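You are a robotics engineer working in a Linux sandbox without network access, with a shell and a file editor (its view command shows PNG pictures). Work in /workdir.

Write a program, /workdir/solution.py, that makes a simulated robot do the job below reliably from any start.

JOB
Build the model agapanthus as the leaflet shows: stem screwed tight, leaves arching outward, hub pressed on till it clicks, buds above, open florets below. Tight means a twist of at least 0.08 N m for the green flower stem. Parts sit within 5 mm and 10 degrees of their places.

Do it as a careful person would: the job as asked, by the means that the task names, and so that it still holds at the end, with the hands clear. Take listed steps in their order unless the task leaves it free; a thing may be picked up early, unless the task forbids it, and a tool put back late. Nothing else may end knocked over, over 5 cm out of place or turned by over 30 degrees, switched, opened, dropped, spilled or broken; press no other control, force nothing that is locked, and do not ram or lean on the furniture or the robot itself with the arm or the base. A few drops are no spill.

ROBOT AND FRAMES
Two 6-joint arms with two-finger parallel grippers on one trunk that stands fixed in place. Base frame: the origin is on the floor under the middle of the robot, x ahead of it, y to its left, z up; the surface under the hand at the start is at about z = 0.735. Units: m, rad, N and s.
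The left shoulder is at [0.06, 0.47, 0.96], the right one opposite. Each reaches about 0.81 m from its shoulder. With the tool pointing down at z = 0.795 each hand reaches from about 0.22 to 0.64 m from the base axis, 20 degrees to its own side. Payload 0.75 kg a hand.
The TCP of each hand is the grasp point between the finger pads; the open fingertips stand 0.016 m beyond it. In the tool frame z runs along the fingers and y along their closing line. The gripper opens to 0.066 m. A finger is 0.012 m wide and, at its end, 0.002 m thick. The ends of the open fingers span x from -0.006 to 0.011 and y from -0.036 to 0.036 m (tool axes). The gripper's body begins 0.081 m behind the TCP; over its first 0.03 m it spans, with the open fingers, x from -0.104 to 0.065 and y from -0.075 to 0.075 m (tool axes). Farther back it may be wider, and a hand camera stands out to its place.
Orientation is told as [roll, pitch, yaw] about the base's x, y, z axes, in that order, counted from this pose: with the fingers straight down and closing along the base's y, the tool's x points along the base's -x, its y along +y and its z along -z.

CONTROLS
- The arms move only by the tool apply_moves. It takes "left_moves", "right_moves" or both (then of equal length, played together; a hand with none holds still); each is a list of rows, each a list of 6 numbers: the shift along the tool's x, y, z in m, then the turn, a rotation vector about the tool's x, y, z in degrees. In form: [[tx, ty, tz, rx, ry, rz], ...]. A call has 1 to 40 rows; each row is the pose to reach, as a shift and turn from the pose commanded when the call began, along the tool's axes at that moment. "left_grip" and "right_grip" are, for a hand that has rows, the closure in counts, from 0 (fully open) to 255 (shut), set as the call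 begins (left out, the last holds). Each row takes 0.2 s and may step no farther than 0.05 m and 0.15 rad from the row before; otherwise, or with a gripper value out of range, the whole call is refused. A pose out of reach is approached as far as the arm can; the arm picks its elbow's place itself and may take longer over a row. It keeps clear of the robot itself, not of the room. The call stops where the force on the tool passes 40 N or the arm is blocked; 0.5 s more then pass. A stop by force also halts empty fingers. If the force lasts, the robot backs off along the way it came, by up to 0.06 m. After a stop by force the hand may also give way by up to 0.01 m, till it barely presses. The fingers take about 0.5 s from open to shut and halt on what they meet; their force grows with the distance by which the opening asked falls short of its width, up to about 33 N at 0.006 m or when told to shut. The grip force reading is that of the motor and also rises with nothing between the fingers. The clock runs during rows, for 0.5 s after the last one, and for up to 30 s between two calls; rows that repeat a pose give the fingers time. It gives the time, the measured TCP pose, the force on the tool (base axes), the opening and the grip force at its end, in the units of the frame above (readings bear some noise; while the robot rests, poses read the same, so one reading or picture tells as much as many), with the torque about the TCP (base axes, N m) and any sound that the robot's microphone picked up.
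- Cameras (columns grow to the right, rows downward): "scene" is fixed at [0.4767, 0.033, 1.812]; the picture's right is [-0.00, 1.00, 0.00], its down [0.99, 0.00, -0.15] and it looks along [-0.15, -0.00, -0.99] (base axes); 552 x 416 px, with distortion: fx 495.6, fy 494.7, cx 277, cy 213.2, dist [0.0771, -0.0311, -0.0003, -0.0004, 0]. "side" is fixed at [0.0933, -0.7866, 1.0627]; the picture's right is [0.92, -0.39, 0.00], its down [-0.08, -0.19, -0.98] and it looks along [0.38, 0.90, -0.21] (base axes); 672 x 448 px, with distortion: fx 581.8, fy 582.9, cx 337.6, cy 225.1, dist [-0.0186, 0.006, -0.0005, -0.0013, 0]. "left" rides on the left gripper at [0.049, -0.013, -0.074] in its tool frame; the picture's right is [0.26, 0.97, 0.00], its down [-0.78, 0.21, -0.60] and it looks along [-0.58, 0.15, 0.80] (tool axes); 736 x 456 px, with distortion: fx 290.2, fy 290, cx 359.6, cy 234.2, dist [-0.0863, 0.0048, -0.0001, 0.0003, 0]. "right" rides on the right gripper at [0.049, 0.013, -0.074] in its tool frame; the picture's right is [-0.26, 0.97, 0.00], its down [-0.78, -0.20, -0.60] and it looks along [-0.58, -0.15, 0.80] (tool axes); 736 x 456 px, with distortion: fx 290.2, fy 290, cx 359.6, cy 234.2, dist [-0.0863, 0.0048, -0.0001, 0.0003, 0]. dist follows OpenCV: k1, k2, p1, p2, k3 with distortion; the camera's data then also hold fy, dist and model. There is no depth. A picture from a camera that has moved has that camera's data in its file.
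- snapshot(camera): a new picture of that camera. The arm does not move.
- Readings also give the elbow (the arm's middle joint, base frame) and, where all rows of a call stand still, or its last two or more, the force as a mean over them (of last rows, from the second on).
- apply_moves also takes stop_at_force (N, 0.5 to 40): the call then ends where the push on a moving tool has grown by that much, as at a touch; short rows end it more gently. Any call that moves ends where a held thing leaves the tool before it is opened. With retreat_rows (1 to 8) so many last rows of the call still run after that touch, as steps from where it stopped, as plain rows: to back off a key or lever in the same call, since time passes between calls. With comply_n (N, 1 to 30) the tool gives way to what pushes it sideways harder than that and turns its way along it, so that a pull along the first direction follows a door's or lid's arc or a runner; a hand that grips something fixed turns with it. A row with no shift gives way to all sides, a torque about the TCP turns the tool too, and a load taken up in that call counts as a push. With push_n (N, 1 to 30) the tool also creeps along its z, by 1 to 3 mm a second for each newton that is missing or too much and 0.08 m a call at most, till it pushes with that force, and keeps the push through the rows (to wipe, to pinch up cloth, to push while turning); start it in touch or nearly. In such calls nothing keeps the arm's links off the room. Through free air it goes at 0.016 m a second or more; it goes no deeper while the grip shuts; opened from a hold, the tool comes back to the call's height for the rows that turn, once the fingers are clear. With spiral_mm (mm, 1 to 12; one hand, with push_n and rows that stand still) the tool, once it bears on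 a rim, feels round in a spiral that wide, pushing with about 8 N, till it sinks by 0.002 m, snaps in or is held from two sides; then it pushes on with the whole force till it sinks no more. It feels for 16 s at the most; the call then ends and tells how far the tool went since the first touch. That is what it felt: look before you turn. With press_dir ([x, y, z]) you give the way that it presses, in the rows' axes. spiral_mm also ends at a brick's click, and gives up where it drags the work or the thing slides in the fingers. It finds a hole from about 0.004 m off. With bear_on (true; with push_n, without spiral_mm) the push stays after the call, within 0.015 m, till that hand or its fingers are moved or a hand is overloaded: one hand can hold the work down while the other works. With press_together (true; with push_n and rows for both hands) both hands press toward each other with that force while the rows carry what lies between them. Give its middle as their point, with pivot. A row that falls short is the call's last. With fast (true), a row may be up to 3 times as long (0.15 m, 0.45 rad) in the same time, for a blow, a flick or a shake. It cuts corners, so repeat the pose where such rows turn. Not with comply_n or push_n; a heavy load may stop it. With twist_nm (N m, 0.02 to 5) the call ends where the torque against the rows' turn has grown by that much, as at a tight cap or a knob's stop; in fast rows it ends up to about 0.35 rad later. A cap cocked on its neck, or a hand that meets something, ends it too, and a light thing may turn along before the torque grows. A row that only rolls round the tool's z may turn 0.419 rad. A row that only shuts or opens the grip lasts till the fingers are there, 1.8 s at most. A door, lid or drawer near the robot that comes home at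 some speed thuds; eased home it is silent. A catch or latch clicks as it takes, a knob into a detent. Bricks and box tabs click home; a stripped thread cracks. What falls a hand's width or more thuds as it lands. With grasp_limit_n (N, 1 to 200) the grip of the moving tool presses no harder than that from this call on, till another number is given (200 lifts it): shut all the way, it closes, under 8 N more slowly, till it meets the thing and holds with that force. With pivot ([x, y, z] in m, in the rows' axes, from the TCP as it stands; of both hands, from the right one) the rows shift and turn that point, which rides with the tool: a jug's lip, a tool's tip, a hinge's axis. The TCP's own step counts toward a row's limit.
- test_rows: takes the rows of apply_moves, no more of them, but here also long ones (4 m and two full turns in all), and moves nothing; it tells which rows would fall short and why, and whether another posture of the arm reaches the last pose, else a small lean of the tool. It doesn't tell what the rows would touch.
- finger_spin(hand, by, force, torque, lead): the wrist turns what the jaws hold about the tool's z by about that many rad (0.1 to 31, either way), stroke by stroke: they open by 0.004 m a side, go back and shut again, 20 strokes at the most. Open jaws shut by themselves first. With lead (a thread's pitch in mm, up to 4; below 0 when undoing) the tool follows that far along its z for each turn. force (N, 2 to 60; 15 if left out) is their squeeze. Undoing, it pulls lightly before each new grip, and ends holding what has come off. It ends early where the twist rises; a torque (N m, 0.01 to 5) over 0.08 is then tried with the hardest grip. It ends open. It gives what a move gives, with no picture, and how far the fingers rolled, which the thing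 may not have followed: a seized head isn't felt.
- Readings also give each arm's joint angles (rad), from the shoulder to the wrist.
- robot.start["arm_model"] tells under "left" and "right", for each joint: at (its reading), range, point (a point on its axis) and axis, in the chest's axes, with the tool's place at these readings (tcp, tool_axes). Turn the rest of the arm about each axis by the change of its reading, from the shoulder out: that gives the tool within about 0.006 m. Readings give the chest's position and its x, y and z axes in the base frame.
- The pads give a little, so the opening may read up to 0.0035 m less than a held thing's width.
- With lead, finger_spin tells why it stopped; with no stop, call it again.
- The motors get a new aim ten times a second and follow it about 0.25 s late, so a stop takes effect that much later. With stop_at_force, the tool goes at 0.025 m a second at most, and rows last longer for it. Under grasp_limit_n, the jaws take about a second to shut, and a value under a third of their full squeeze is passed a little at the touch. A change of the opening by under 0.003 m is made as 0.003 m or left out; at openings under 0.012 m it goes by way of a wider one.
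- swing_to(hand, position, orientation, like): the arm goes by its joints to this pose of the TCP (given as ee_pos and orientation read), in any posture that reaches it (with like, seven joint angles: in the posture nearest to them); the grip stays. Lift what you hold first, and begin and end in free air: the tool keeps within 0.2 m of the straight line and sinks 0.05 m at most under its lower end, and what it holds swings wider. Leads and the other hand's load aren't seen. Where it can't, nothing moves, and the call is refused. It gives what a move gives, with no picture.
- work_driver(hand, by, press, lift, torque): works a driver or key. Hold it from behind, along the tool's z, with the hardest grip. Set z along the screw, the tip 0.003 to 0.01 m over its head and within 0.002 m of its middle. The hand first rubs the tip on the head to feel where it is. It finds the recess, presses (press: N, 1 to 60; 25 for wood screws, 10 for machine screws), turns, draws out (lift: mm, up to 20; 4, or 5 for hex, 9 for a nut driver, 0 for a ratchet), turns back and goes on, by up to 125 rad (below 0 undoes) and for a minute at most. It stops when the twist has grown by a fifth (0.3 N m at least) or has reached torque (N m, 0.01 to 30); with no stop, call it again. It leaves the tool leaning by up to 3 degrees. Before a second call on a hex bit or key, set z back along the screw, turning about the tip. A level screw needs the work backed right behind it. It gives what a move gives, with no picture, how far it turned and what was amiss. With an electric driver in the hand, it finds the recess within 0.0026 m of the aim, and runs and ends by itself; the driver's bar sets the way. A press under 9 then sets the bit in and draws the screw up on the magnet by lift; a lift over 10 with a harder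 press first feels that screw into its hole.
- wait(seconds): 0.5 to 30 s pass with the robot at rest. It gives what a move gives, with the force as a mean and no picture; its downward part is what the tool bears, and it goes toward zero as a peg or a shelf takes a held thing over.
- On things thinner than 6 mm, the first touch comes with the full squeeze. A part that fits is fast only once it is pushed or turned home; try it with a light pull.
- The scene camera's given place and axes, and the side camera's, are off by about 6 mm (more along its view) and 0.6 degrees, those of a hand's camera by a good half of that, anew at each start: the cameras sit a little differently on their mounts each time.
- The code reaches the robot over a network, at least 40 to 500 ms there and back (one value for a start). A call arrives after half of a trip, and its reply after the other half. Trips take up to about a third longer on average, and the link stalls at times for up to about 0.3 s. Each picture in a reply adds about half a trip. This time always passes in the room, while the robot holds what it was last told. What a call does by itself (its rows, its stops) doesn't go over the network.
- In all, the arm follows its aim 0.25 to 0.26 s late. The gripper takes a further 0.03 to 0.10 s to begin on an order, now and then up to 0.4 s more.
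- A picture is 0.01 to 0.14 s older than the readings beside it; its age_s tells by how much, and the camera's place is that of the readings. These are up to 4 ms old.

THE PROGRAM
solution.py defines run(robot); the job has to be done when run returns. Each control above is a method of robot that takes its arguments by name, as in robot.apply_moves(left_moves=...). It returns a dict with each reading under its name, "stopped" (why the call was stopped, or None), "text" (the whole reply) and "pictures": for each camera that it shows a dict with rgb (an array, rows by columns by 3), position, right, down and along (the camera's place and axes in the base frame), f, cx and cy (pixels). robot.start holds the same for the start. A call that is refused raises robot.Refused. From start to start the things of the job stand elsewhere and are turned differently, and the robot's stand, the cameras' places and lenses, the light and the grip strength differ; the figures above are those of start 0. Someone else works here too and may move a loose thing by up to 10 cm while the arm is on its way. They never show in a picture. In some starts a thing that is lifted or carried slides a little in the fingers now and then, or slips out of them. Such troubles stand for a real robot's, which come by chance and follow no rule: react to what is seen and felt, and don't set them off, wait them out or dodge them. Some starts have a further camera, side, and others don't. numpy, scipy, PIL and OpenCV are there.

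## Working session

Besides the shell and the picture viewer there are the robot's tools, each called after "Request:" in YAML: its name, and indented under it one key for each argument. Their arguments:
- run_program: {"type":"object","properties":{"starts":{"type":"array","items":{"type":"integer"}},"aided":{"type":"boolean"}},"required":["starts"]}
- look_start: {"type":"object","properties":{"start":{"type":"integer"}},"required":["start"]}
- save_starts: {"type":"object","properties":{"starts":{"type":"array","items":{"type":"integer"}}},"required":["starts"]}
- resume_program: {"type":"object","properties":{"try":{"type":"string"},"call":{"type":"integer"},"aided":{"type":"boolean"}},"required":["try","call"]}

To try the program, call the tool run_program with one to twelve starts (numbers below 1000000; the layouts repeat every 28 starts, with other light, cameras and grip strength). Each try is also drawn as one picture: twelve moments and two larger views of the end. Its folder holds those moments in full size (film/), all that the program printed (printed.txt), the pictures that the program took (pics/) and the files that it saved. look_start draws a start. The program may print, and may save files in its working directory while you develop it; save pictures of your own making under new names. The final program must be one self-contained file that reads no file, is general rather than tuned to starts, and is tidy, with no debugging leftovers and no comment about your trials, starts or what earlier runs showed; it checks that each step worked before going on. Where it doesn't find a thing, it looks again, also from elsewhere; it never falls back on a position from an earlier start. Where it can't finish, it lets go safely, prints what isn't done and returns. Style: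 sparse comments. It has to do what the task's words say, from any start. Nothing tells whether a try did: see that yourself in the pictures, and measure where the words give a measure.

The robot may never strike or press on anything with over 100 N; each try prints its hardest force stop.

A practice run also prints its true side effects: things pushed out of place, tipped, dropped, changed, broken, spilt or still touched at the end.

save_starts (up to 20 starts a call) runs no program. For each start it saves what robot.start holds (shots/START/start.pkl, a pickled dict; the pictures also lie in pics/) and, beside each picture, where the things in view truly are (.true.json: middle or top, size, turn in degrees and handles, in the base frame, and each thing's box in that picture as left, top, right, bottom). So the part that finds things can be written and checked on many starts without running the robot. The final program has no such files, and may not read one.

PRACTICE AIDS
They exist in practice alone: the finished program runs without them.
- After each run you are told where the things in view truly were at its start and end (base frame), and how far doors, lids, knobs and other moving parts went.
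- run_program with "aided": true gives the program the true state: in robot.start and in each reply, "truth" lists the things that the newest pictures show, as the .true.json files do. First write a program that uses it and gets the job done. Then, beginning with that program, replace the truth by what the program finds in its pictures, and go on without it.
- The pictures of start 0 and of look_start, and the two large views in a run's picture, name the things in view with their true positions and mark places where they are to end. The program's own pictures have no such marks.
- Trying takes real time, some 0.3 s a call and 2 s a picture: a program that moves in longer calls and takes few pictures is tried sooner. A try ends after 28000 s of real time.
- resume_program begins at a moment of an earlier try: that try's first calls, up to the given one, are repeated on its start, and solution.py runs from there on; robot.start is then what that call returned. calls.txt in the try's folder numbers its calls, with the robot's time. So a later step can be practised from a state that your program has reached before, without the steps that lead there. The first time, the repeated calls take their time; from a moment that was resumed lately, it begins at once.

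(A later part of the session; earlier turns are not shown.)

```bash
cd /workdir; cat src/10_geom.py src/20_shapes.py src/25_parts.py
```

```text
"""Builds the model agapanthus: stem, leaves, hub, buds and florets, in the leaflet's order."""
import heapq
import itertools
from collections import Counter, namedtuple
from contextlib import contextmanager, suppress
from functools import cached_property

import cv2
import numpy as np
from scipy import ndimage, sparse
from scipy.sparse.csgraph import connected_components
from scipy.spatial import ConvexHull, cKDTree
from scipy.spatial.transform import Rotation

norm = np.linalg.norm
EX, EY, EZ = np.eye(3)
TABLE = 0.735


# ---------------------------------------------------------------- geometry

def unit(v):
    v = np.asarray(v, float)
    return v / (norm(v, axis=-1, keepdims=True) + 1e-12)


def rot(v):
    return Rotation.from_rotvec(v).as_matrix()


def rotvec(R):
    return Rotation.from_matrix(R).as_rotvec()


def axis_rot(k, a):
    a = np.asarray(a, float)
    i, j = (k + 1) % 3, (k + 2) % 3
    R = np.zeros(a.shape + (3, 3))
    R[..., k, k] = 1
    R[..., i, i] = R[..., j, j] = np.cos(a)
    R[..., j, i] = np.sin(a)
    R[..., i, j] = -R[..., j, i]
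    return R


def pose(R=np.eye(3), p=(0, 0, 0)):
    R, p = np.asarray(R, float), np.asarray(p, float)
    T = np.zeros(np.broadcast_shapes(R.shape[:-2], p.shape[:-1]) + (4, 4))
    T[..., :3, :3], T[..., :3, 3], T[..., 3, 3] = R, p, 1
    return T


def shift(p):
    return pose(p=p)


def spin(a, k=2):
    return pose(axis_rot(k, a))


def flipped(M):
    return np.swapaxes(M, -1, -2)


def inv(T):
    R = flipped(T[..., :3, :3])
    return pose(R, -(R @ T[..., :3, 3:])[..., 0])


def carry(T, X):
    """Points X, given in the frame or frames T, in the frame that T is given in."""
    X = np.asarray(X, float)
    if X.ndim == 1:
        return T[..., :3, :3] @ X + T[..., :3, 3]
    return X @ flipped(T[..., :3, :3]) + T[..., None, :3, 3]


def nudged(T, twist):
    """T turned about its own origin and shifted, both along the outer axes."""
    return pose(rot(twist[..., :3]) @ T[:3, :3], T[:3, 3] + twist[..., 3:])


def twist_to(A, B):
    return np.concatenate([rotvec(B[..., :3, :3] @ flipped(A[..., :3, :3])), B[..., :3, 3] - A[..., :3, 3]], -1)


def skew(v):
    S = np.zeros(v.shape[:-1] + (3, 3))
    S[..., 0, 1], S[..., 0, 2], S[..., 1, 2] = -v[..., 2], v[..., 1], -v[..., 0]
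    return S - flipped(S)


def angle(a, b):
    return np.arccos(np.clip(np.sum(unit(a) * unit(b), -1), -1, 1))


def wrap(a, period=2 * np.pi):
    return (a + period / 2) % period - period / 2


def frame(z, x):
    z = unit(z)
    y = unit(np.cross(z, x))
    return np.stack([np.cross(y, z), y, np.broadcast_to(z, y.shape)], -1)


def heading(T):
    return np.arctan2(T[1, 0], T[0, 0])


def grid(*axes):
    return np.stack(np.meshgrid(*axes, indexing='ij'), -1).reshape(-1, len(axes))


def spread_out(points, count):
    """Numbers of points that lie far apart, beginning with the first."""
    chosen, distance = [0], np.inf
    while len(chosen) < min(count, len(points)):
        distance = np.minimum(distance, norm(points - points[chosen[-1]], axis=1))
        chosen.append(distance.argmax())
    return chosen


# -------------------------------------------------------------- kinematics

HANDS = ('left', 'right')
SIDE = {'left': -1.0, 'right': 1.0}
OTHER = {'left': 'right', 'right': 'left'}
UPPER_ARM, CRANK, FOREARM, HAND = 0.30585, 0.19596, 0.3, 0.1998
Q_LOW = np.array([-3.054, -1.815, 0.035, -3.054, -1.832, -3.054])
Q_HIGH = np.array([3.054, 1.221, 3.106, 3.054, 2.199, 3.054])
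DOWN = np.diag([-1.0, 1.0, -1.0])
FLANGE = np.array([[0, 0, 1.0], [0, 1, 0], [-1, 0, 0]])


def shoulder(hand):
    return np.array([0.06, -0.47 * SIDE[hand], 0.96])


def chain(hand, q):
    """Tool pose, elbow and wrist at the joint angles q."""
    s = SIDE[hand]
    waist = axis_rot(2, s * q[..., 0])
    elbow = shoulder(hand) + UPPER_ARM * (waist @ axis_rot(1, q[..., 1] + CRANK))[..., 2]
    fore = waist @ axis_rot(1, q[..., 1] + q[..., 2] - np.pi / 2)
    wrist = elbow + FOREARM * fore[..., 0]
    R = fore @ axis_rot(0, s * q[..., 3]) @ axis_rot(1, q[..., 4]) @ axis_rot(0, s * q[..., 5]) @ FLANGE
    return pose(R, wrist + HAND * R[..., 2]), elbow, wrist


def fk(hand, q):
    return chain(hand, q)[0]


def ik(hand, T, bend=1.0):
    """Joint angles for the tool poses T with the wrist bent to the side `bend`, and the arm's stretch."""
    s = SIDE[hand]
    w = T[..., :3, 3] - HAND * T[..., :3, 2] - shoulder(hand)
    level, stretch = np.hypot(w[..., 0], w[..., 1]), norm(w, axis=-1)
    waist = np.arctan2(w[..., 1], w[..., 0])
    lift = np.arccos(np.clip((UPPER_ARM ** 2 + stretch ** 2 - FOREARM ** 2) / (2 * UPPER_ARM * stretch), -1, 1))
    fold = np.arccos(np.clip((stretch ** 2 - UPPER_ARM ** 2 - FOREARM ** 2) / (2 * UPPER_ARM * FOREARM), -1, 1))
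    q1, q2 = np.arctan2(level, w[..., 2]) - lift - CRANK, fold + CRANK
    M = flipped(axis_rot(2, waist) @ axis_rot(1, q1 + q2 - np.pi / 2)) @ T[..., :3, :3] @ FLANGE.T
    q3 = np.arctan2(bend * M[..., 1, 0], -bend * M[..., 2, 0])
    q4 = bend * np.arccos(np.clip(M[..., 0, 0], -1, 1))
    q5 = np.arctan2(bend * M[..., 0, 1], bend * M[..., 0, 2])
    return np.stack([s * waist, q1, q2, s * q3, q4, s * q5], -1), stretch


def jacobian(hand, q):
    return twist_to(fk(hand, q), fk(hand, q + 1e-5 * np.eye(6))).T / 1e-5


def sharpened(hand, q, T):
    """The coarse joint readings q, improved by the finer reading T of the tool's pose."""
    w = np.repeat([0.7, 5.0], 3)
    J = jacobian(hand, q) * w[:, None]
    return q + np.linalg.solve(J.T @ J + np.eye(6), J.T @ (w * twist_to(fk(hand, q), T)))


def read_pose(reply, hand):
    return pose(Rotation.from_euler('xyz', reply[hand + '_orientation']).as_matrix() @ DOWN, reply[hand + '_ee_pos'])


def read_joints(reply, hand):
    return sharpened(hand, np.delete(reply[hand + '_joint angles'], 2), read_pose(reply, hand))


def given_pose(picture):
    axes = np.array([picture['right'], picture['down'], picture['along']], float).T
    return pose(Rotation.from_matrix(axes).as_matrix(), picture['position'])


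class Calibration:
    """How an arm differs from its readings: joint zeros, the seat of its base and that of its camera."""
    SPREAD = np.r_[0.015, 0.01, 0.01, 0.06, 0.03, 0.08, [0.002] * 3, [0.004] * 3, [0.008] * 3, [0.004] * 3]

    def __init__(self, hand, mount):
        self.hand, self.given_mount = hand, mount
        self.set(np.zeros(18))

    def set(self, errors):
        self.errors = errors
        self.zeros = errors[:6]
        seat = shift(shoulder(self.hand))
        self.base = nudged(seat, errors[6:12]) @ inv(seat)
        self.mount = nudged(self.given_mount, errors[12:])

    def tool(self, q):
        return self.base @ fk(self.hand, q + self.zeros)

    def camera(self, q):
        return self.tool(q) @ self.mount

    def joints(self, T, bend=1.0):
        q, stretch = ik(self.hand, inv(self.base) @ T, bend)
        return wrap(q - self.zeros), stretch

    def camera_slopes(self, qs):
        errors, T = self.errors, self.camera(qs)
        slopes = []
        for step in 1e-5 * np.eye(18):
            self.set(errors + step)
            slopes.append(twist_to(T, self.camera(qs)) / 1e-5)
        self.set(errors)
        return np.stack(slopes, -1)


# ------------------------------------------------------------------ shapes

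HUES = ('green', 'blue', 'purple')


def loft(rings, tone):
    """A closed body through a row of equal polygons. Bodies without a tone only hide what is behind them."""
    rings = np.asarray(rings, float)
    m, k = rings.shape[:2]
    a = (np.arange(m - 1)[:, None] * k + np.arange(k)).ravel()
    b = a - a % k + (a + 1) % k
    fan = np.c_[np.zeros(k - 2, int), np.arange(1, k - 1), np.arange(2, k)]
    faces = np.r_[np.c_[a, b, b + k], np.c_[a, b + k, a + k], fan[:, ::-1], fan + (m - 1) * k]
    corners = rings.reshape(-1, 3)
    if np.linalg.det(corners[faces]).sum() < 0:
        faces = faces[:, ::-1]
    return corners, faces, tone


def lathe(profile, tone, T=np.eye(4), sides=12):
    """A turned body from (radius, height) pairs in mm."""
    circle = axis_rot(2, np.arange(sides) * 2 * np.pi / sides)[..., 0] * (1 + 1.65 / sides ** 2)
    return loft([carry(T, (r * circle + z * EZ) / 1000) for r, z in profile], tone)


def oblong(x0, x1, y0, y1, z):
    return np.array([[x0, y0, z], [x1, y0, z], [x1, y1, z], [x0, y1, z]]) / 1000


def block(x0, x1, y0, y1, z0, z1, tone=None, T=np.eye(4)):
    return loft([carry(T, oblong(x0, x1, y0, y1, z)) for z in (z0, z1)], tone)


def strap(spine):
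    """A leaf from rows of (outward, height, width, thickness) in mm."""
    spine = np.array(spine) / 1000
    middle = np.c_[spine[:, 0], 0 * spine[:, 0], spine[:, 1]]
    along = unit(np.diff(middle, axis=0))
    face = np.cross(EY, unit(np.r_[along[:1], along] + np.r_[along, along[-1:]]))
    corners = [middle + a * face * spine[:, 3:] / 2 + b * EY * spine[:, 2:3] / 2
               for a, b in ((-1, -1), (1, -1), (1, 1), (-1, 1))]
    return loft(np.stack(corners, 1), 'green')


def packed(corners, largest=0.016):
    """Balls (x, y, z, radius) that fill a loft of quadrangles."""
    balls = []
    for cell in itertools.pairwise(corners.reshape(-1, 4, 3)[:, [[0, 1], [3, 2]]]):
        cell = np.array(cell)
        sizes = np.array([norm(np.diff(cell, axis=k), axis=-1).mean() for k in range(3)])
        counts = np.maximum(np.rint(sizes / np.clip(sizes.min(), 0.004, largest)), 1)
        share = grid(*[(np.arange(n) + 0.5) / n for n in counts])
        centres = np.einsum('ni,nj,nk,ijkd->nd', *np.stack([1 - share.T, share.T], -1), cell)
        balls.append(np.c_[centres, np.full(len(centres), 0.39 * norm(sizes / counts))])
    return np.concatenate(balls)


class Mesh:
    def __init__(self, *bodies, grain=0.003):
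        self.bodies, self.grain = bodies, grain
        self.triangles = np.concatenate([corners[faces] for corners, faces, _ in bodies])
        points = self.triangles.reshape(-1, 3)
        self.middle = (points.min(0) + points.max(0)) / 2
        self.radius = norm(points - self.middle, axis=1).max()
        ends, normals, tones = [np.zeros((0, 2, 3))], [np.zeros((0, 2, 3))], []
        for corners, faces, tone in bodies:
            if tone is None or tone.startswith('ragged'):
                continue
            a, b, c = corners[faces].transpose(1, 0, 2)
            edges = np.sort(faces[:, [[0, 1], [1, 2], [2, 0]]].reshape(-1, 2), 1)
            twins = np.lexsort(edges.T).reshape(-1, 2)
            sides = unit(np.cross(b - a, c - a) * 1e6)[twins // 3]
            bent = angle(sides[:, 0], sides[:, 1]) > 0.02
            ends.append(corners[edges[twins[bent, 0]]])
            normals.append(sides[bent])
            tones += [tone] * bent.sum()
        self.ends, self.normals, self.tones = np.concatenate(ends), np.concatenate(normals), np.array(tones)
        self.sharp = angle(self.normals[:, 0], self.normals[:, 1]) > 1.0

    @cached_property
    def skins(self):
        """For each body, points about one grain apart all over it."""
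        skins = []
        for corners, faces, _ in self.bodies:
            points = [corners]
            for triangle in corners[faces]:
                a, b, c = np.roll(triangle, -norm(triangle[[1, 2, 0]] - triangle[[2, 0, 1]], axis=1).argmax(), 0)
                share = grid(*[np.linspace(0, 1, 2 + int(1.2 * norm(end - a) / self.grain)) for end in (b, c)])
                points.append(a + share[share.sum(1) <= 1] @ [b - a, c - a])
            points = np.concatenate(points)
            skins.append(points[np.unique(np.rint(points / self.grain) @ [1, 1e3, 1e6], return_index=True)[1]])
        return skins

    @cached_property
    def skin(self):
        return np.concatenate(self.skins)

    def skins_of(self, tone):
        return [skin for skin, body in zip(self.skins, self.bodies) if body[2] in (tone, 'ragged ' + tone)]

    @cached_property
    def probes(self):
        """Well spread points just under the surface, by tone."""
        probes = {}
        for tone in HUES:
            if skins := self.skins_of(tone):
                skin = np.concatenate(skins)
                chosen = skin[spread_out(skin, int(np.clip(len(skin) / 8, 14, 40)))]
                probes[tone] = (chosen + skin[cKDTree(skin).query(chosen, 10)[1]].mean(1)) / 2
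        return probes


# ------------------------------------------------------- the kit and the robot

class Kind:
    """A sort of thing. Its origin is the middle of its foot, and z points up its axis."""

    def __init__(self, name, *bodies, grain=0.003, round=False, centre=None):
        self.name, self.round = name, round
        self.mesh = Mesh(*bodies, grain=grain)
        self.centre = self.mesh.middle if centre is None else np.array(centre) / 1000

    @property
    def hue(self):
        return list(self.mesh.probes)[-1]

    @cached_property
    def hull(self):
        return ConvexHull(self.mesh.triangles.reshape(-1, 3))

    def lowest(self, T):
        return carry(T, self.hull.points[self.hull.vertices])[..., 2].min(-1)

    @cached_property
    def rests(self):
        """Poses in which it could lie on the plane z = 0."""
        faces = np.unique(self.hull.equations.round(4), axis=0)
        height = -(faces[:, :3] @ self.centre + faces[:, 3])
        below = self.centre + height[:, None] * faces[:, :3]
        faces = faces[(below @ faces[:, :3].T + faces[:, 3]).max(1) < 0.001]
        return pose(flipped(frame(-faces[:, :3], [0.9, 0.3, 0.2])), -faces[:, 3:] * EZ)


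class Thing:
    """A thing with its pose: in the room, or in the tool frame of the hand that holds it."""
    riders = ()

    def __init__(self, kind, T, holder=None):
        self.kind, self.mesh, self.T, self.holder = kind, kind.mesh, T, holder

    def seen_in(self, view):
        return view.stations[self.holder].tool @ self.T if self.holder else self.T

    def move(self, T, apart=()):
        for rider in self.riders:
            if rider not in apart:
                rider.move(T @ inv(self.T) @ rider.T, apart)
        self.T = T

    @property
    def stack(self):
        """It and all that is built onto it."""
        return [self] + [thing for rider in self.riders for thing in rider.stack]

    @property
    def centre(self):
        return carry(self.T, self.kind.centre)


def socket(tilt, turn):
    return shift(0.0275 * EZ) @ spin(np.radians(turn)) @ spin(np.radians(tilt), 1)


BUD_TUBES = [socket(0, 0)] + [socket(32, 36 + 72 * k) for k in range(5)]
FLORET_TUBES = [socket(62, 72 * k) for k in range(5)]
SLOTS = [spin(k * np.pi / 2) @ shift([0.032, 0, 0.0394]) for k in range(4)]
BOARD_HOLES = shift(np.delete(grid((-70, 0, 70), (-97.5, -32.5, 32.5, 97.5), (4,)), 8, 0) / 1000)
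RACK_SLOTS = shift(grid((-75, -25, 25, 75), (0,), (3.7,)) / 1000) @ spin(-np.pi / 2)
RACK_PEGS = shift(grid((55, -55), (58,), (3.8,)) / 1000)
LEAN = np.radians(15)

BENCH = Kind('bench', block(-350, 145, -484, 484, -20, 0, 'grey'), block(0, 4, -210, 210, 0, 300, 'grey', spin(LEAN, 1)),
             block(160, 162, -600, 600, 0, 480), block(15, 160, -560, 560, 485, 700), grain=0.012)
BOARD = Kind('bud board', block(-95, 95, -125, 125, 0, 24.6, 'wood'), grain=0.005)
RACK = Kind('leaf rack', block(-100, 100, -89.3, 15.4, 0, 23, 'wood'), block(-100, 100, 14.4, 85, 0, 3.5, 'wood'),
            *[lathe([(2.8, 0), (2.8, 10)], None, peg, 6) for peg in RACK_PEGS], grain=0.005)
PLINTH = Kind('plinth', block(-55, 55, -55, 55, 0, 23.3, 'grey'), block(-50, 50, -50, 50, 23.3, 39.4, 'grey'),
              lathe([(2.94, 38.4), (2.94, 49.1), (1.94, 51.6)], 'grey'),
              *[block(-1.95, 1.95, -7.6, 7.6, 0, 0.01, 'hole', slot) for slot in SLOTS], grain=0.004)
STEM = Kind('stem', lathe([(12.4, 0), (12.4, 13.4)], 'green'), lathe([(6.6, 12.4), (6.6, 134.5)], 'green', sides=16),
            lathe([(3.9, 133.5), (3.9, 142.4), (2.5, 145.2)], 'green'), round=True, centre=(0, 0, 58))
LEAF = Kind('leaf', strap([(0, 0, 14, 2.85), (0, 20.9, 15, 2.85), (0.3, 39.3, 18, 2.7), (5.7, 59.1, 20, 2.5),
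                           (16.9, 76.6, 20, 2.3), (34, 88.3, 18.1, 2.1), (53.2, 92, 13.1, 1.9), (70.7, 87.7, 2.5, 1.7)]),
            centre=(13, 0, 53))
HUB = Kind('hub', lathe([(7.3, 0), (7.3, 22.5)], 'green'),
           lathe([(13 * np.sin(a), 27.5 - 13 * np.cos(a)) for a in np.linspace(0.4, 2.2, 6)], 'green', sides=16),
           *[lathe([(4.6, 9), (4.6, 27), (3.7, 27), (2.5, 22), (0.1, 15)], 'green', T) for T in BUD_TUBES + FLORET_TUBES],
           centre=(0, 0, 31))
BUD = Kind('bud', lathe([(1.4, 0), (2.2, 2.5), (2.2, 40.6)], 'green'),
           lathe([(2.27, 37.6), (3.5, 44), (5.7, 52), (6.8, 60), (6.9, 67), (5.5, 73), (2.85, 76.5), (1.2, 77.5)], 'purple'),
           round=True, centre=(0, 0, 55))
FLORET = Kind('floret', lathe([(1.4, 0), (2.25, 2.5), (2.25, 39.8)], 'green'),
              lathe([(2.1, 37.8), (3.5, 40.8), (5.6, 46), (6.2, 53), (6.2, 60)], 'blue'),
              lathe([(7.5, 59), (11, 68), (18, 75)], 'ragged blue'), round=True, centre=(0, 0, 48))


def finger(*rings, tone=None, side=1, opening=0.0):
    return loft([(oblong(*ring) + EY * opening / 2) * [1, side, 1] for ring in rings], tone)


PAD = np.array([0.003, 0, 0.01])
TIP, KNUCKLE = np.array([-1.45, 8.5, -0.1, 1.55, 15.2]), np.array([-19.2, 17.9, 4.9, 23.3, -33])
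FINGER_ROOT = ((-20, 19, 4, 24, -31), (-24, 23, 4.5, 29, -37), (-28, 27, 5, 30, -47), (-24, 24, 6, 31, -75))
FINGERS = {side: Mesh(finger(TIP + [-1, 1, -0.2, 1, 1], *FINGER_ROOT, side=side), grain=0.005) for side in (1, -1)}
PALM = Mesh(block(-36, 29, -78, 78, -100, -76), block(29, 63, -27, 27, -90, -76), block(-114, -40, -25, 25, -135, -96),
            block(-40, 22, -27, 27, -132, -100), grain=0.008)
LINKS = [Mesh(block(-a, a, -a, a, -20, 1000 * length + b), grain=0.012)
         for a, b, length in ((36, 30, UPPER_ARM), (28, 20, FOREARM), (27, -130, HAND))]
FINGER_BALLS = packed(finger(*[TIP + share * (KNUCKLE - TIP) for share in (0, 0.08, 0.18, 0.32, 0.5, 0.72, 1)],
                             *FINGER_ROOT[2:])[0])
PALM_BALLS = np.concatenate([packed(body[0], 0.02) for body in PALM.bodies])


def hand_meshes(tool, opening):
    return [(mesh, tool @ shift(side * EY * opening / 2)) for side, mesh in FINGERS.items()] + [(PALM, tool)]


def arm_meshes(hand, q, tool, opening):
    """The (mesh, pose) pairs of an arm, fingers first."""
    joints = np.array([shoulder(hand), *chain(hand, q)[1:], tool[:3, 3]])
    links = pose(frame(np.diff(joints, axis=0), [0.01, 0.02, 1]), joints[:3])
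    return [*hand_meshes(tool, opening), *zip(LINKS, links)]


def cloud_of(meshes):
    return np.concatenate([carry(T, mesh.skin) for mesh, T in meshes])


def hand_balls(opening):
    one = FINGER_BALLS + [0, opening / 2, 0, 0]
    return np.r_[one, one * [1, -1, 1, 1], PALM_BALLS, grid((0,), (0,), (-0.15, -0.175, -0.2), (0.037,))]


def load_balls(kind, T):
    points = kind.mesh.skin[np.unique(np.rint(kind.mesh.skin / 0.008), axis=0, return_index=True)[1]]
    return np.c_[carry(T, points), np.full(len(points), 0.002)]
```

```bash
cd /workdir; cat src/40_plan.py src/45_grips.py src/50_motion.py
```

```text
# ---------------------------------------------------- clearance and routes

STAND = Mesh(block(-100, 195, -620, 620, 760, 840), *[block(-40, 150, y - 85, y + 85, 840, 985) for y in (-470, 470)], grain=0.015)
LEVERS = np.array([0.6, 0.6, 0.45, 0.2, 0.22, 0.12])
HORIZON = 0.03


class Failure(Exception):
    """A step didn't work out."""


class Blocked(Failure):
    """There is no free way."""


class Lost(Failure):
    def __init__(self, thing):
        super().__init__('the %s is not where it should be' % thing.kind.name)
        self.thing = thing


def comfort(q, stretch):
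    """How far postures are from the arm's limits: positive if usable, 1 if well inside."""
    limits = np.minimum(q - Q_LOW, Q_HIGH - q).min(-1)
    return np.min([(limits - 0.1) / 0.25, (0.595 - stretch) / 0.03, (stretch - 0.22) / 0.05,
                   (q[..., 4] - 0.25) / 0.3, (1.85 - q[..., 4]) / 0.1, np.ones_like(stretch)], 0)


def distance(a, b):
    return norm((a - b) * LEVERS, axis=-1)


class Room:
    """Clouds of points that an arm has to keep clear of."""

    def __init__(self, clouds, floor=TABLE):
        self.tree = cKDTree(np.concatenate([STAND.skin, *clouds]), 32, balanced_tree=False)
        self.floor = floor

    def gaps(self, centres, radii):
        gaps = np.minimum(centres[..., 2] - self.floor - radii, HORIZON)
        for group in (radii <= 0.016, radii > 0.016):
            if group.any():
                near = self.tree.query(centres[..., group, :], distance_upper_bound=HORIZON + radii[group].max())[0]
                gaps[..., group] = np.minimum(gaps[..., group], near - radii[group])
        return gaps

    def clearance(self, T, balls):
        return self.gaps(carry(T, balls[:, :3]), balls[:, 3]).min(-1)

    def arm_clearance(self, calibration, q, balls):
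        tool, elbow, wrist = chain(calibration.hand, q + calibration.zeros)
        forearm = wrist[..., None, :] + np.linspace(0, 0.8, 6)[:, None] * (elbow - wrist)[..., None, :]
        return np.minimum(self.clearance(calibration.base @ tool, balls), self.gaps(forearm, np.full(6, 0.042)).min(-1))


class Route:
    """The search for an arm's way between two postures. The farther from both, the more clearance it keeps."""

    def __init__(self, room, calibration, ends, balls):
        self.room, self.calibration, self.ends, self.balls = room, calibration, np.array(ends), balls
        self.at_ends, self.tools, self.margin = self.gaps(self.ends), calibration.tool(self.ends), 0.018

    def gaps(self, q):
        return self.room.arm_clearance(self.calibration, q, self.balls)

    @staticmethod
    def leg(a, b):
        return np.linspace(a, b, 2 + int(np.abs((b - a) * LEVERS).sum() / 0.014))[1:]

    def advance(self, a, b):
        """The posture b if the straight way to it is free, else one well before the obstacle."""
        way = self.leg(a, b)
        for first in range(0, len(way), 16):
            q = way[first:first + 16]
            away = norm(self.calibration.tool(q)[:, None, :3, 3] - self.tools[:, :3, 3], axis=2)
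            blocked = self.gaps(q) < np.minimum((self.at_ends - 0.003 + 8 * self.margin * away).min(1), self.margin)
            if blocked.any():
                return np.r_[[a], way][int(0.6 * (first + blocked.argmax()))]
        return b

    def beside(self, q, rng):
        """A posture drawn back and up from q, or one anywhere around it."""
        T = shift(rng.random(3) ** 2 * [-0.06, 0, 0.2]) @ self.calibration.tool(q) @ shift(-0.1 * rng.random() * EZ)
        drawn, stretch = self.calibration.joints(T)
        if stretch > 0.6 or rng.random() < 0.4:
            drawn = q + rng.random() * (0.12 * rng.normal(size=6) / LEVERS - [0, 0.3, 0, 0, 0, 0])
        return np.clip(drawn, [-1, -1.2, 0.5, -3, 0.2, -3], [2, 1.15, 2.6, 3, 1.85, 3])

    def corners(self, rng):
        """Grows ways from both ends till they meet."""
        trees = [[[end]] for end in self.ends]

        def grow(tree, q):
            way = min(tree, key=lambda way: distance(way[-1], q))
            tree.append(way + [self.advance(way[-1], q)])
            return tree[-1][-1]

        for attempt in range(240):
            self.margin = 0.018 if attempt < 80 else 0.008
            own, other = trees[attempt % 2], trees[1 - attempt % 2]
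            q = grow(own, self.beside(own[rng.integers(len(own))][-1], rng)) if attempt else own[0][0]
            if grow(other, q) is q:
                return trees[0][-1] + trees[1][-1][-2::-1]
        raise Blocked('no free way for the %s arm' % self.calibration.hand)

    def path(self, rng):
        corners, legs = self.corners(rng), []
        while len(corners) > 1:
            far = next((k for k in range(len(corners) - 1, 1, -1) if self.advance(corners[0], corners[k]) is corners[k]), 1)
            legs.append(self.leg(corners[0], corners[far]))
            corners = corners[far:]
        return np.concatenate(legs)


def viewpoints(calibration, targets, distances, rng, count=1500, lowest=0.15):
    """Postures that show one of the targets in the free part of the hand's picture, and their cameras' poses."""
    height, turn = rng.uniform(lowest, 1, count), rng.uniform(0, 2 * np.pi, count)
    back = np.c_[np.sqrt(1 - height[:, None] ** 2) * np.c_[np.cos(turn), np.sin(turn)], height]
    eye = rng.choice(np.atleast_2d(targets), count) + rng.uniform(*distances, (count, 1)) * back
    sight = np.c_[rng.uniform(-0.3, 0.3, count), rng.uniform(-0.45, -0.25, count), np.ones(count)]
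    camera = pose(frame(-back, rng.normal(size=(count, 3))) @ flipped(frame(sight, EX)), eye)
    q, stretch = calibration.joints(camera @ inv(calibration.mount))
    usable = comfort(q, stretch) > 0
    return q[usable], camera[usable]


# ------------------------------------------------------------------- grips

Grip = namedtuple('Grip', 'tool width opening force dislike inserts')
BACKS = np.array([0.036, 0.016, 0])
APPROACH = shift(-np.outer(BACKS, EZ))
HOVER = 0.016
GENTLY = 4


def pinches(at, width, leans, turns=(0,), dislike=0.0, play=10, force=200, within=np.eye(4), inserts=True):
    """Grips on a point of a part (mm), with the fingers leaning from its axis and turned about it (degrees).

    A positive lean puts the hand's camera on the side of the part's foot.
    """
    point = within @ shift(np.array(at) / 1000)
    return [Grip(point @ spin(np.radians(turn)) @ spin(np.radians(lean), 1) @ spin(np.pi, 0) @ shift(-PAD),
                 width / 1000, (width + play) / 1000, force, dislike, inserts) for lean in leans for turn in turns]


def on_blade(outward, height, slope):
    return shift(np.array([outward, 0, height]) / 1000) @ spin(np.radians(slope), 1)


GRIPS = {
    STEM: (pinches((0, 0, 120), 13.2, (0,)) + pinches((0, 0, 110), 13.2, (30, 50, 70, 90), dislike=0.3)
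           + pinches((0, 0, 60), 13.2, (50, 70, 90), dislike=0.3)
           + pinches((0, 0, 55), 13.2, (-125, -90, -55, 110, 130), dislike=0.5, inserts=False)),
    LEAF: (pinches((0, 0, 32), 2.8, (55, 65, 80, 95), (90, 270))
           + pinches((2, 0, 46), 18.7, (20, 35, 50, 65), (0,), 0.3, force=GENTLY)
           + pinches((5.7, 0, 59), 20, (0, 15, 30, 45), (0, 180), 0.6, force=GENTLY)
           + pinches((17, 0, 76.6), 20, (0, 15, 30), (0, 180), 1.2, force=GENTLY)
           + pinches((0, 0, 0), 2.4, (55, 75, 95), (90, 270), 0.8, within=on_blade(11.3, 67.9, 33))
           + pinches((0, 0, 0), 2.2, (-90, 60, 90, 120), (90, 270), 0.5, within=on_blade(25.5, 82.5, 56), inserts=False)
           + pinches((0, 0, 28), 2.8, (-120, -90, -60, 120), (90, 270), 0.5, inserts=False)),
    HUB: ([grip for tube in FLORET_TUBES for grip in pinches((0, 0, 24), 9.2, (-25, -10, 10, 30, 50), play=8, within=tube)]
          + pinches((0, 0, 6), 14.6, (110, 140, 180), range(0, 360, 36), 0.5, inserts=False)),
    BUD: (pinches((0, 0, 32), 4.4, (45, 55, 65, 80, 95)) + pinches((0, 0, 63), 13.7, (0, 25, 50, 75), dislike=0.8, force=15)
          + pinches((0, 0, 63), 13.7, (-120, -90, -60, 100, 125), dislike=0.8, force=15, inserts=False)),
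    FLORET: (pinches((0, 0, 30), 4.5, (55, 65, 80, 95, 110), dislike=0.2, play=9)
             + pinches((0, 0, 51), 12.2, (80, 95, 110), dislike=0.6, force=15, play=9)
             + pinches((0, 0, 51), 12.2, (-130, -105, -80, 130), dislike=0.6, force=15, play=9, inserts=False)
             + pinches((0, 0, 30), 4.5, (-130, -95, -60, 130), dislike=0.6, play=9, inserts=False)
             + pinches((0, 0, 10), 4.5, (90, 135), dislike=1.0, play=9, inserts=False)),
}
ACROSS = [sign * lean for sign in (1, -1) for lean in range(60, 136, 15)]
FINGERTIP_GRIPS = {
    kind: [grip._replace(tool=grip.tool @ shift(-0.0025 * EZ)) for at, width, dislike in places for lean in ACROSS
           for grip in pinches((0, 0, at), width, (lean,), dislike=dislike, play=5, force=15, inserts=30 < at < 60 and 0 < lean < 110)]
    for kind, places in ((FLORET, ((53, 12.4, 1.2), (35, 4.5, 1.5), (15, 4.5, 2))), (BUD, ((63, 13.7, 1.2), (35, 4.4, 1.5))))}
STUD = pinches((0, 0, 48), 5.9, (0, 15, 30, 45), range(0, 360, 15))
SHAFT = GRIPS[STEM][:1]
COLLAR = pinches((0, 0, 9), 24.8, (45, 55, 65), force=24)
CROWN = [grip for lean in (0, 10, 20) for grip in pinches((0, 0, 60), 0, (lean,), range(0, 360, 30), lean / 20, play=0)]
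SQUEEZED_LEAF = Mesh(*[(corners * [1, 0.94, 1], faces, tone) for corners, faces, tone in LEAF.mesh.bodies])


def effort(calibration, poses):
    """The joint angles for short runs of tool poses, and how awkward each run is."""
    q, stretch = calibration.joints(poses)
    ease = comfort(q, stretch).min(-1)
    usable = (ease > 0) & (np.ptp(q, axis=-2).max(-1) < 0.9)
    return q, np.where(usable, (1 - ease) ** 2 + 0.1 * np.abs(q[..., 0, 3::2]).sum(-1), np.inf)


def tightness(gaps):
    return np.where(gaps > 0, 3 * ramp(gaps, 0.009, 0) ** 2, np.inf)


def turned(T, kind):
    """All poses that look the same as the poses T."""
    turns = spin(np.radians(np.arange(0, 360, 10 if kind.round else 360)))
    return (np.reshape(T, (-1, 1, 4, 4)) @ turns).reshape(-1, 4, 4)


class Visit:
    """The best way for a hand to come up to a part in one of some poses, and to shift it from there along `ways`."""

    def __init__(self, arm, room, grip, parts, ways):
        at = (parts @ grip.tool)[:, None]
        q, costs = effort(arm.calibration, np.concatenate([at @ APPROACH, shift(ways) @ at], 1))
        balls, checked = hand_balls(grip.opening), np.isinf(costs)
        while not checked[costs.argmin()]:
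            some = [n for n in np.argsort(costs) if not checked[n]][:4]
            gaps = room.clearance(at[some, 0], balls)
            if (gaps > 0).any():
                gaps[gaps > 0] = room.arm_clearance(arm.calibration, q[some][gaps > 0], balls).min(-1)
            costs[some] += tightness(gaps)
            checked[some] = True
        self.arm, self.pattern, self.choice = arm, grip, costs.argmin()
        self.cost, self.postures = costs.min(), q[self.choice]
        self.grip = grip._replace(tool=inv(parts[0]) @ at[self.choice, 0])


# ------------------------------------------------------------------ motion

OPEN = 0.0659
STIFFNESS = np.array([43.0, 265, 227, 78, 37, 10.4])


class Arm:
    """One arm. Its joints sag and stick, so what it is told (its aim) is kept apart from where it is (q)."""
    SAG = np.array([0, 45, 18, 78, 40, 0]) / 1000
    STICKING = np.array([2.5, 8.5, 8, 3, 5, 4.5]) / 1000
    STICKING_UNDER_LOAD = np.array([0, 19, 0, 0, 0, 0]) / 1000
    LEAST_TURN = np.array([0.7, 2, 2, 2, 2, 2]) / 1000

    def __init__(self, body, hand):
        self.body, self.hand, self.calibration = body, hand, body.rig.arms[hand]
        self.q = self.aim = self.opening = self.force = self.torque = self.load = self.hold = None
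        self.aim_known = False
        self.bias, self.correction = np.zeros(6), np.eye(4)

    @property
    def other(self):
        return self.body.arms[OTHER[self.hand]]

    @property
    def tool(self):
        return self.correction @ self.calibration.tool(self.q)

    def joints(self, T):
        return self.calibration.joints(inv(self.correction) @ T)

    def balls(self, opening=None):
        balls = hand_balls(self.opening if opening is None else opening)
        return balls if self.load is None else np.r_[balls, load_balls(self.load.kind, self.load.T)]

    def meshes(self, q):
        return arm_meshes(self.hand, q + self.calibration.zeros, self.calibration.tool(q), self.opening)

    def cloud(self, q=None):
        """Points on the arm and its load, as it stands or at the joint angles q."""
        q = self.q if q is None else q
        return cloud_of(self.meshes(q) + ([(self.load.mesh, self.calibration.tool(q) @ self.load.T)] if self.load else []))

    def lag(self, q, way):
        """How far beyond their aim the joints come to rest after turning in the directions `way`."""
        tool, elbow, wrist = chain(self.hand, q[..., None, :] + 1e-5 * np.eye(7, 6))
        height = 0.35 * elbow[..., 2] + 0.55 * wrist[..., 2] + 0.45 * tool[..., 2, 3]
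        load = (height[..., 6:] - height[..., :6]) / 1e-5
        return self.bias + self.SAG * load - (self.STICKING + self.STICKING_UNDER_LOAD * np.abs(load)) * way

    def lose_aim(self):
        self.aim, self.aim_known = self.q - np.clip(0, self.lag(self.q, 1), self.lag(self.q, -1)), False

    def send(self, aims, **options):
        """Runs through joint aims, with further rows where they lie too far apart."""
        aims = np.r_[[self.aim], aims]
        while True:
            poses = fk(self.hand, aims)
            steps = twist_to(poses[:-1], poses[1:])
            long = np.nonzero((norm(steps[:, :3], axis=1) > 0.148) | (norm(steps[:, 3:], axis=1) > 0.049))[0]
            if not len(long):
                break
            aims = np.insert(aims, long + 1, (aims[long] + aims[long + 1]) / 2, 0)
        for first in range(1, len(aims), 40):
            rows = twist_to(np.eye(4), inv(poses[first - 1]) @ poses[first:first + 40])
            options[self.hand + '_moves'] = np.c_[rows[:, 3:], np.degrees(rows[:, :3])].tolist()
            reply = self.body.call('apply_moves', **options)
            self.aim = aims[first:first + 40][-1]
            trouble = reply['stopped'] or next((reply[key] for key in reply if 'out of reach' in key), None)
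            if trouble:
                self.lose_aim()
                raise Failure('the %s arm stopped: %s' % (self.hand, trouble))

    def regain_aim(self):
        T = fk(self.hand, self.aim)
        self.body.call('swing_to', hand=self.hand, position=T[:3, 3].tolist(), like=np.insert(self.aim, 2, 0).tolist(),
                       orientation=Rotation.from_matrix(T[:3, :3] @ DOWN).as_euler('xyz').tolist())
        self.aim_known = True

    def travel(self, goal, room):
        """Goes to the joint angles `goal` by a free way, the more slowly the closer things are."""
        route = Route(room, self.calibration, (self.q, goal), self.balls())
        path = route.path(self.body.rng)
        gaps, poses = route.gaps(path), fk(self.hand, np.r_[[self.q], path])
        steps = twist_to(poses[:-1], poses[1:])
        pace = np.clip(gaps / HORIZON, 0.25, 1) ** 1.3
        rows = np.r_[0, np.cumsum(np.maximum(norm(steps[:, :3], axis=1) / 0.13, norm(steps[:, 3:], axis=1) / 0.04) / pace)]
        marks = np.linspace(0, rows[-1], 2 + int(rows[-1]))
        marks = np.r_[marks[:-1], marks[-1] - marks[1] * np.array([0.4, 0.1, 0])]
        path = np.stack([np.interp(marks, rows, joint) for joint in np.r_[[self.q], path].T], 1)
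        aims = path[1:] - self.lag(path[1:], np.tanh(np.diff(path, axis=0) / np.diff(marks)[:, None].clip(1e-6) / 0.002))
        if not self.aim_known:
            freest = np.interp(marks[1:], rows[1:], gaps).argmax()
            self.send(aims[:freest + 1])
            self.regain_aim()
            aims = aims[freest:]
        self.send(np.r_[aims, aims[-1:], [goal - self.lag(goal, 0)]])
        self.bias, self.correction = np.zeros(6), np.eye(4)

    def drive(self, path, learning=0.0, force=(0, 0, 0), point=PAD, **options):
        """Follows a short joint path, while a point of the tool pushes with a force."""
        torques = jacobian(self.hand, self.q + self.calibration.zeros).T @ np.r_[np.cross(self.tool[:3, :3] @ point, force), force]
        way = np.clip(np.diff(np.r_[[self.q], path], axis=0) * len(path) / self.LEAST_TURN, -1, 1)
        self.send(path - self.lag(path, way) + torques / STIFFNESS, **options)
        self.bias = np.clip(self.bias + learning * np.clip(self.q - path[-1], -0.006, 0.006), -0.012, 0.012)

    def step(self, goal, stride=0.0025, **manner):
        """Moves the tool straight to a pose nearby."""
        twist = twist_to(self.tool, goal)
        count = 1 + int(max(norm(twist[3:]), 0.08 * norm(twist[:3])) / stride)
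        path = self.joints(nudged(self.tool, np.linspace(0, 1, count + 1)[1:, None] * twist))[0]
        self.drive(self.q + wrap(path - self.q), **manner)

    def turns_for(self, moves, point, joints):
        """Small turns of some of the joints that shift a point of the tool."""
        J = jacobian(self.hand, self.q + self.calibration.zeros)
        J = np.r_[0.03 * J[:3], J[3:] - skew(self.tool[:3, :3] @ point) @ J[:3]] * joints
        return moves @ np.linalg.pinv(J)[:, 3:].T

    def nudge(self, move, point=PAD, learning=0.3):
        """Shifts a point of the tool by a few millimetres without the shoulder, which sticks the most."""
        goal = self.q + self.turns_for(move, point, [1, 0, 1, 1, 1, 1])
        self.drive(np.linspace(self.q, goal, 2 + int(norm(move) / 0.0025))[1:], learning)

    def roll(self, by, centre, **manner):
        """Turns the upright hand about its pads, which stay over a centre."""
        path = self.q + np.linspace(0, SIDE[self.hand] * by, 2 + int(abs(by) / 0.14))[1:, None] * np.eye(6)[5]
        misses = centre - carry(self.correction @ self.calibration.tool(path), PAD)
        self.drive(path + self.turns_for(misses * [1, 1, 0], PAD, [1, 0, 0, 1, 1, 0]), **manner)

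    def drag(self, move):
        """Slides a heavy thing over the table, taking up a part of its weight; returns how far it came."""
        start, pull, length = self.tool, 1.0, norm(move)
        for _ in range(60):
            done = (self.tool[:3, 3] - start[:3, 3]) @ unit(move)
            if done > length - 0.004:
                break
            ahead = min(0.012, length - done)
            self.step(shift((done + ahead) * unit(move)) @ start, 0.004, force=pull * unit(move) + 5 * EZ)
            made = (self.tool[:3, 3] - start[:3, 3]) @ unit(move) - done
            pull = np.clip(pull + 0.7 * np.clip(1 - made / ahead, -1, 1), 0, 10)
        self.step(self.tool)
        return (self.tool[:3, 3] - start[:3, 3]) * [1, 1, 0]

    def reach(self, goal, tolerance=0.001, point=PAD, tries=8, stride=0.0025):
        """Brings a point of the tool to where the pose `goal` puts it; returns how far off it stays."""
        for _ in range(tries):
            miss = carry(goal, point) - carry(self.tool, point)
            if norm(miss) > 0.0045 or norm(twist_to(self.tool, goal)[:3]) > 0.04:
                self.step(goal, stride, learning=0.15)
            elif norm(miss) > tolerance:
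                self.nudge(0.8 * miss, point)
        return norm(carry(goal, point) - carry(self.tool, point))

    def grip(self, opening, **options):
        counts = int(np.clip(round(255 * (1 - opening / OPEN)), 0, 255))
        if abs(opening - self.opening) > 0.001 or not opening:
            self.send([self.aim], **{self.hand + '_grip': counts}, **options)


class Body:
    """The robot: its arms, its cameras and its microphone."""

    def __init__(self, robot):
        self.robot, self.rng = robot, np.random.default_rng(0)
        pictures = robot.start['pictures']
        self.rig = Rig({hand: inv(read_pose(robot.start, hand)) @ given_pose(pictures[hand]) for hand in HANDS})
        self.arms = {hand: Arm(self, hand) for hand in HANDS}
        self.fixed = {name: Station((0.012, 0.008), given_pose(pictures[name])) for name in pictures if name not in HANDS}
        self.sounds = []
        self.read(robot.start)
        for arm in self.arms.values():
            arm.lose_aim()

    def read(self, reply):
        for hand, arm in self.arms.items():
            arm.q, arm.opening = read_joints(reply, hand), reply[hand + '_opening']
            arm.force, arm.torque = np.array(reply[hand + '_force']), np.array(reply[hand + '_ft_torque'])
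        self.sounds += filter(None, [reply.get('heard')])

    def call(self, control, **arguments):
        try:
            reply = getattr(self.robot, control)(**arguments)
        except self.robot.Refused as refusal:
            raise Failure('%s was refused: %s' % (control, refusal)) from None
        if 'left_ee_pos' in reply:
            self.read(reply)
        return reply

    def look(self, *cameras):
        pictures = {name: self.call('snapshot', camera=name)['pictures'][name] for name in cameras}
        stations = dict(self.fixed)
        for hand, arm in self.arms.items():
            stations[hand] = Station((0.0015, 0.0005), calibration=arm.calibration, q=arm.q)
        openings = {hand: arm.opening for hand, arm in self.arms.items()}
        return [View(picture, name, stations, openings) for name, picture in pictures.items()]
```

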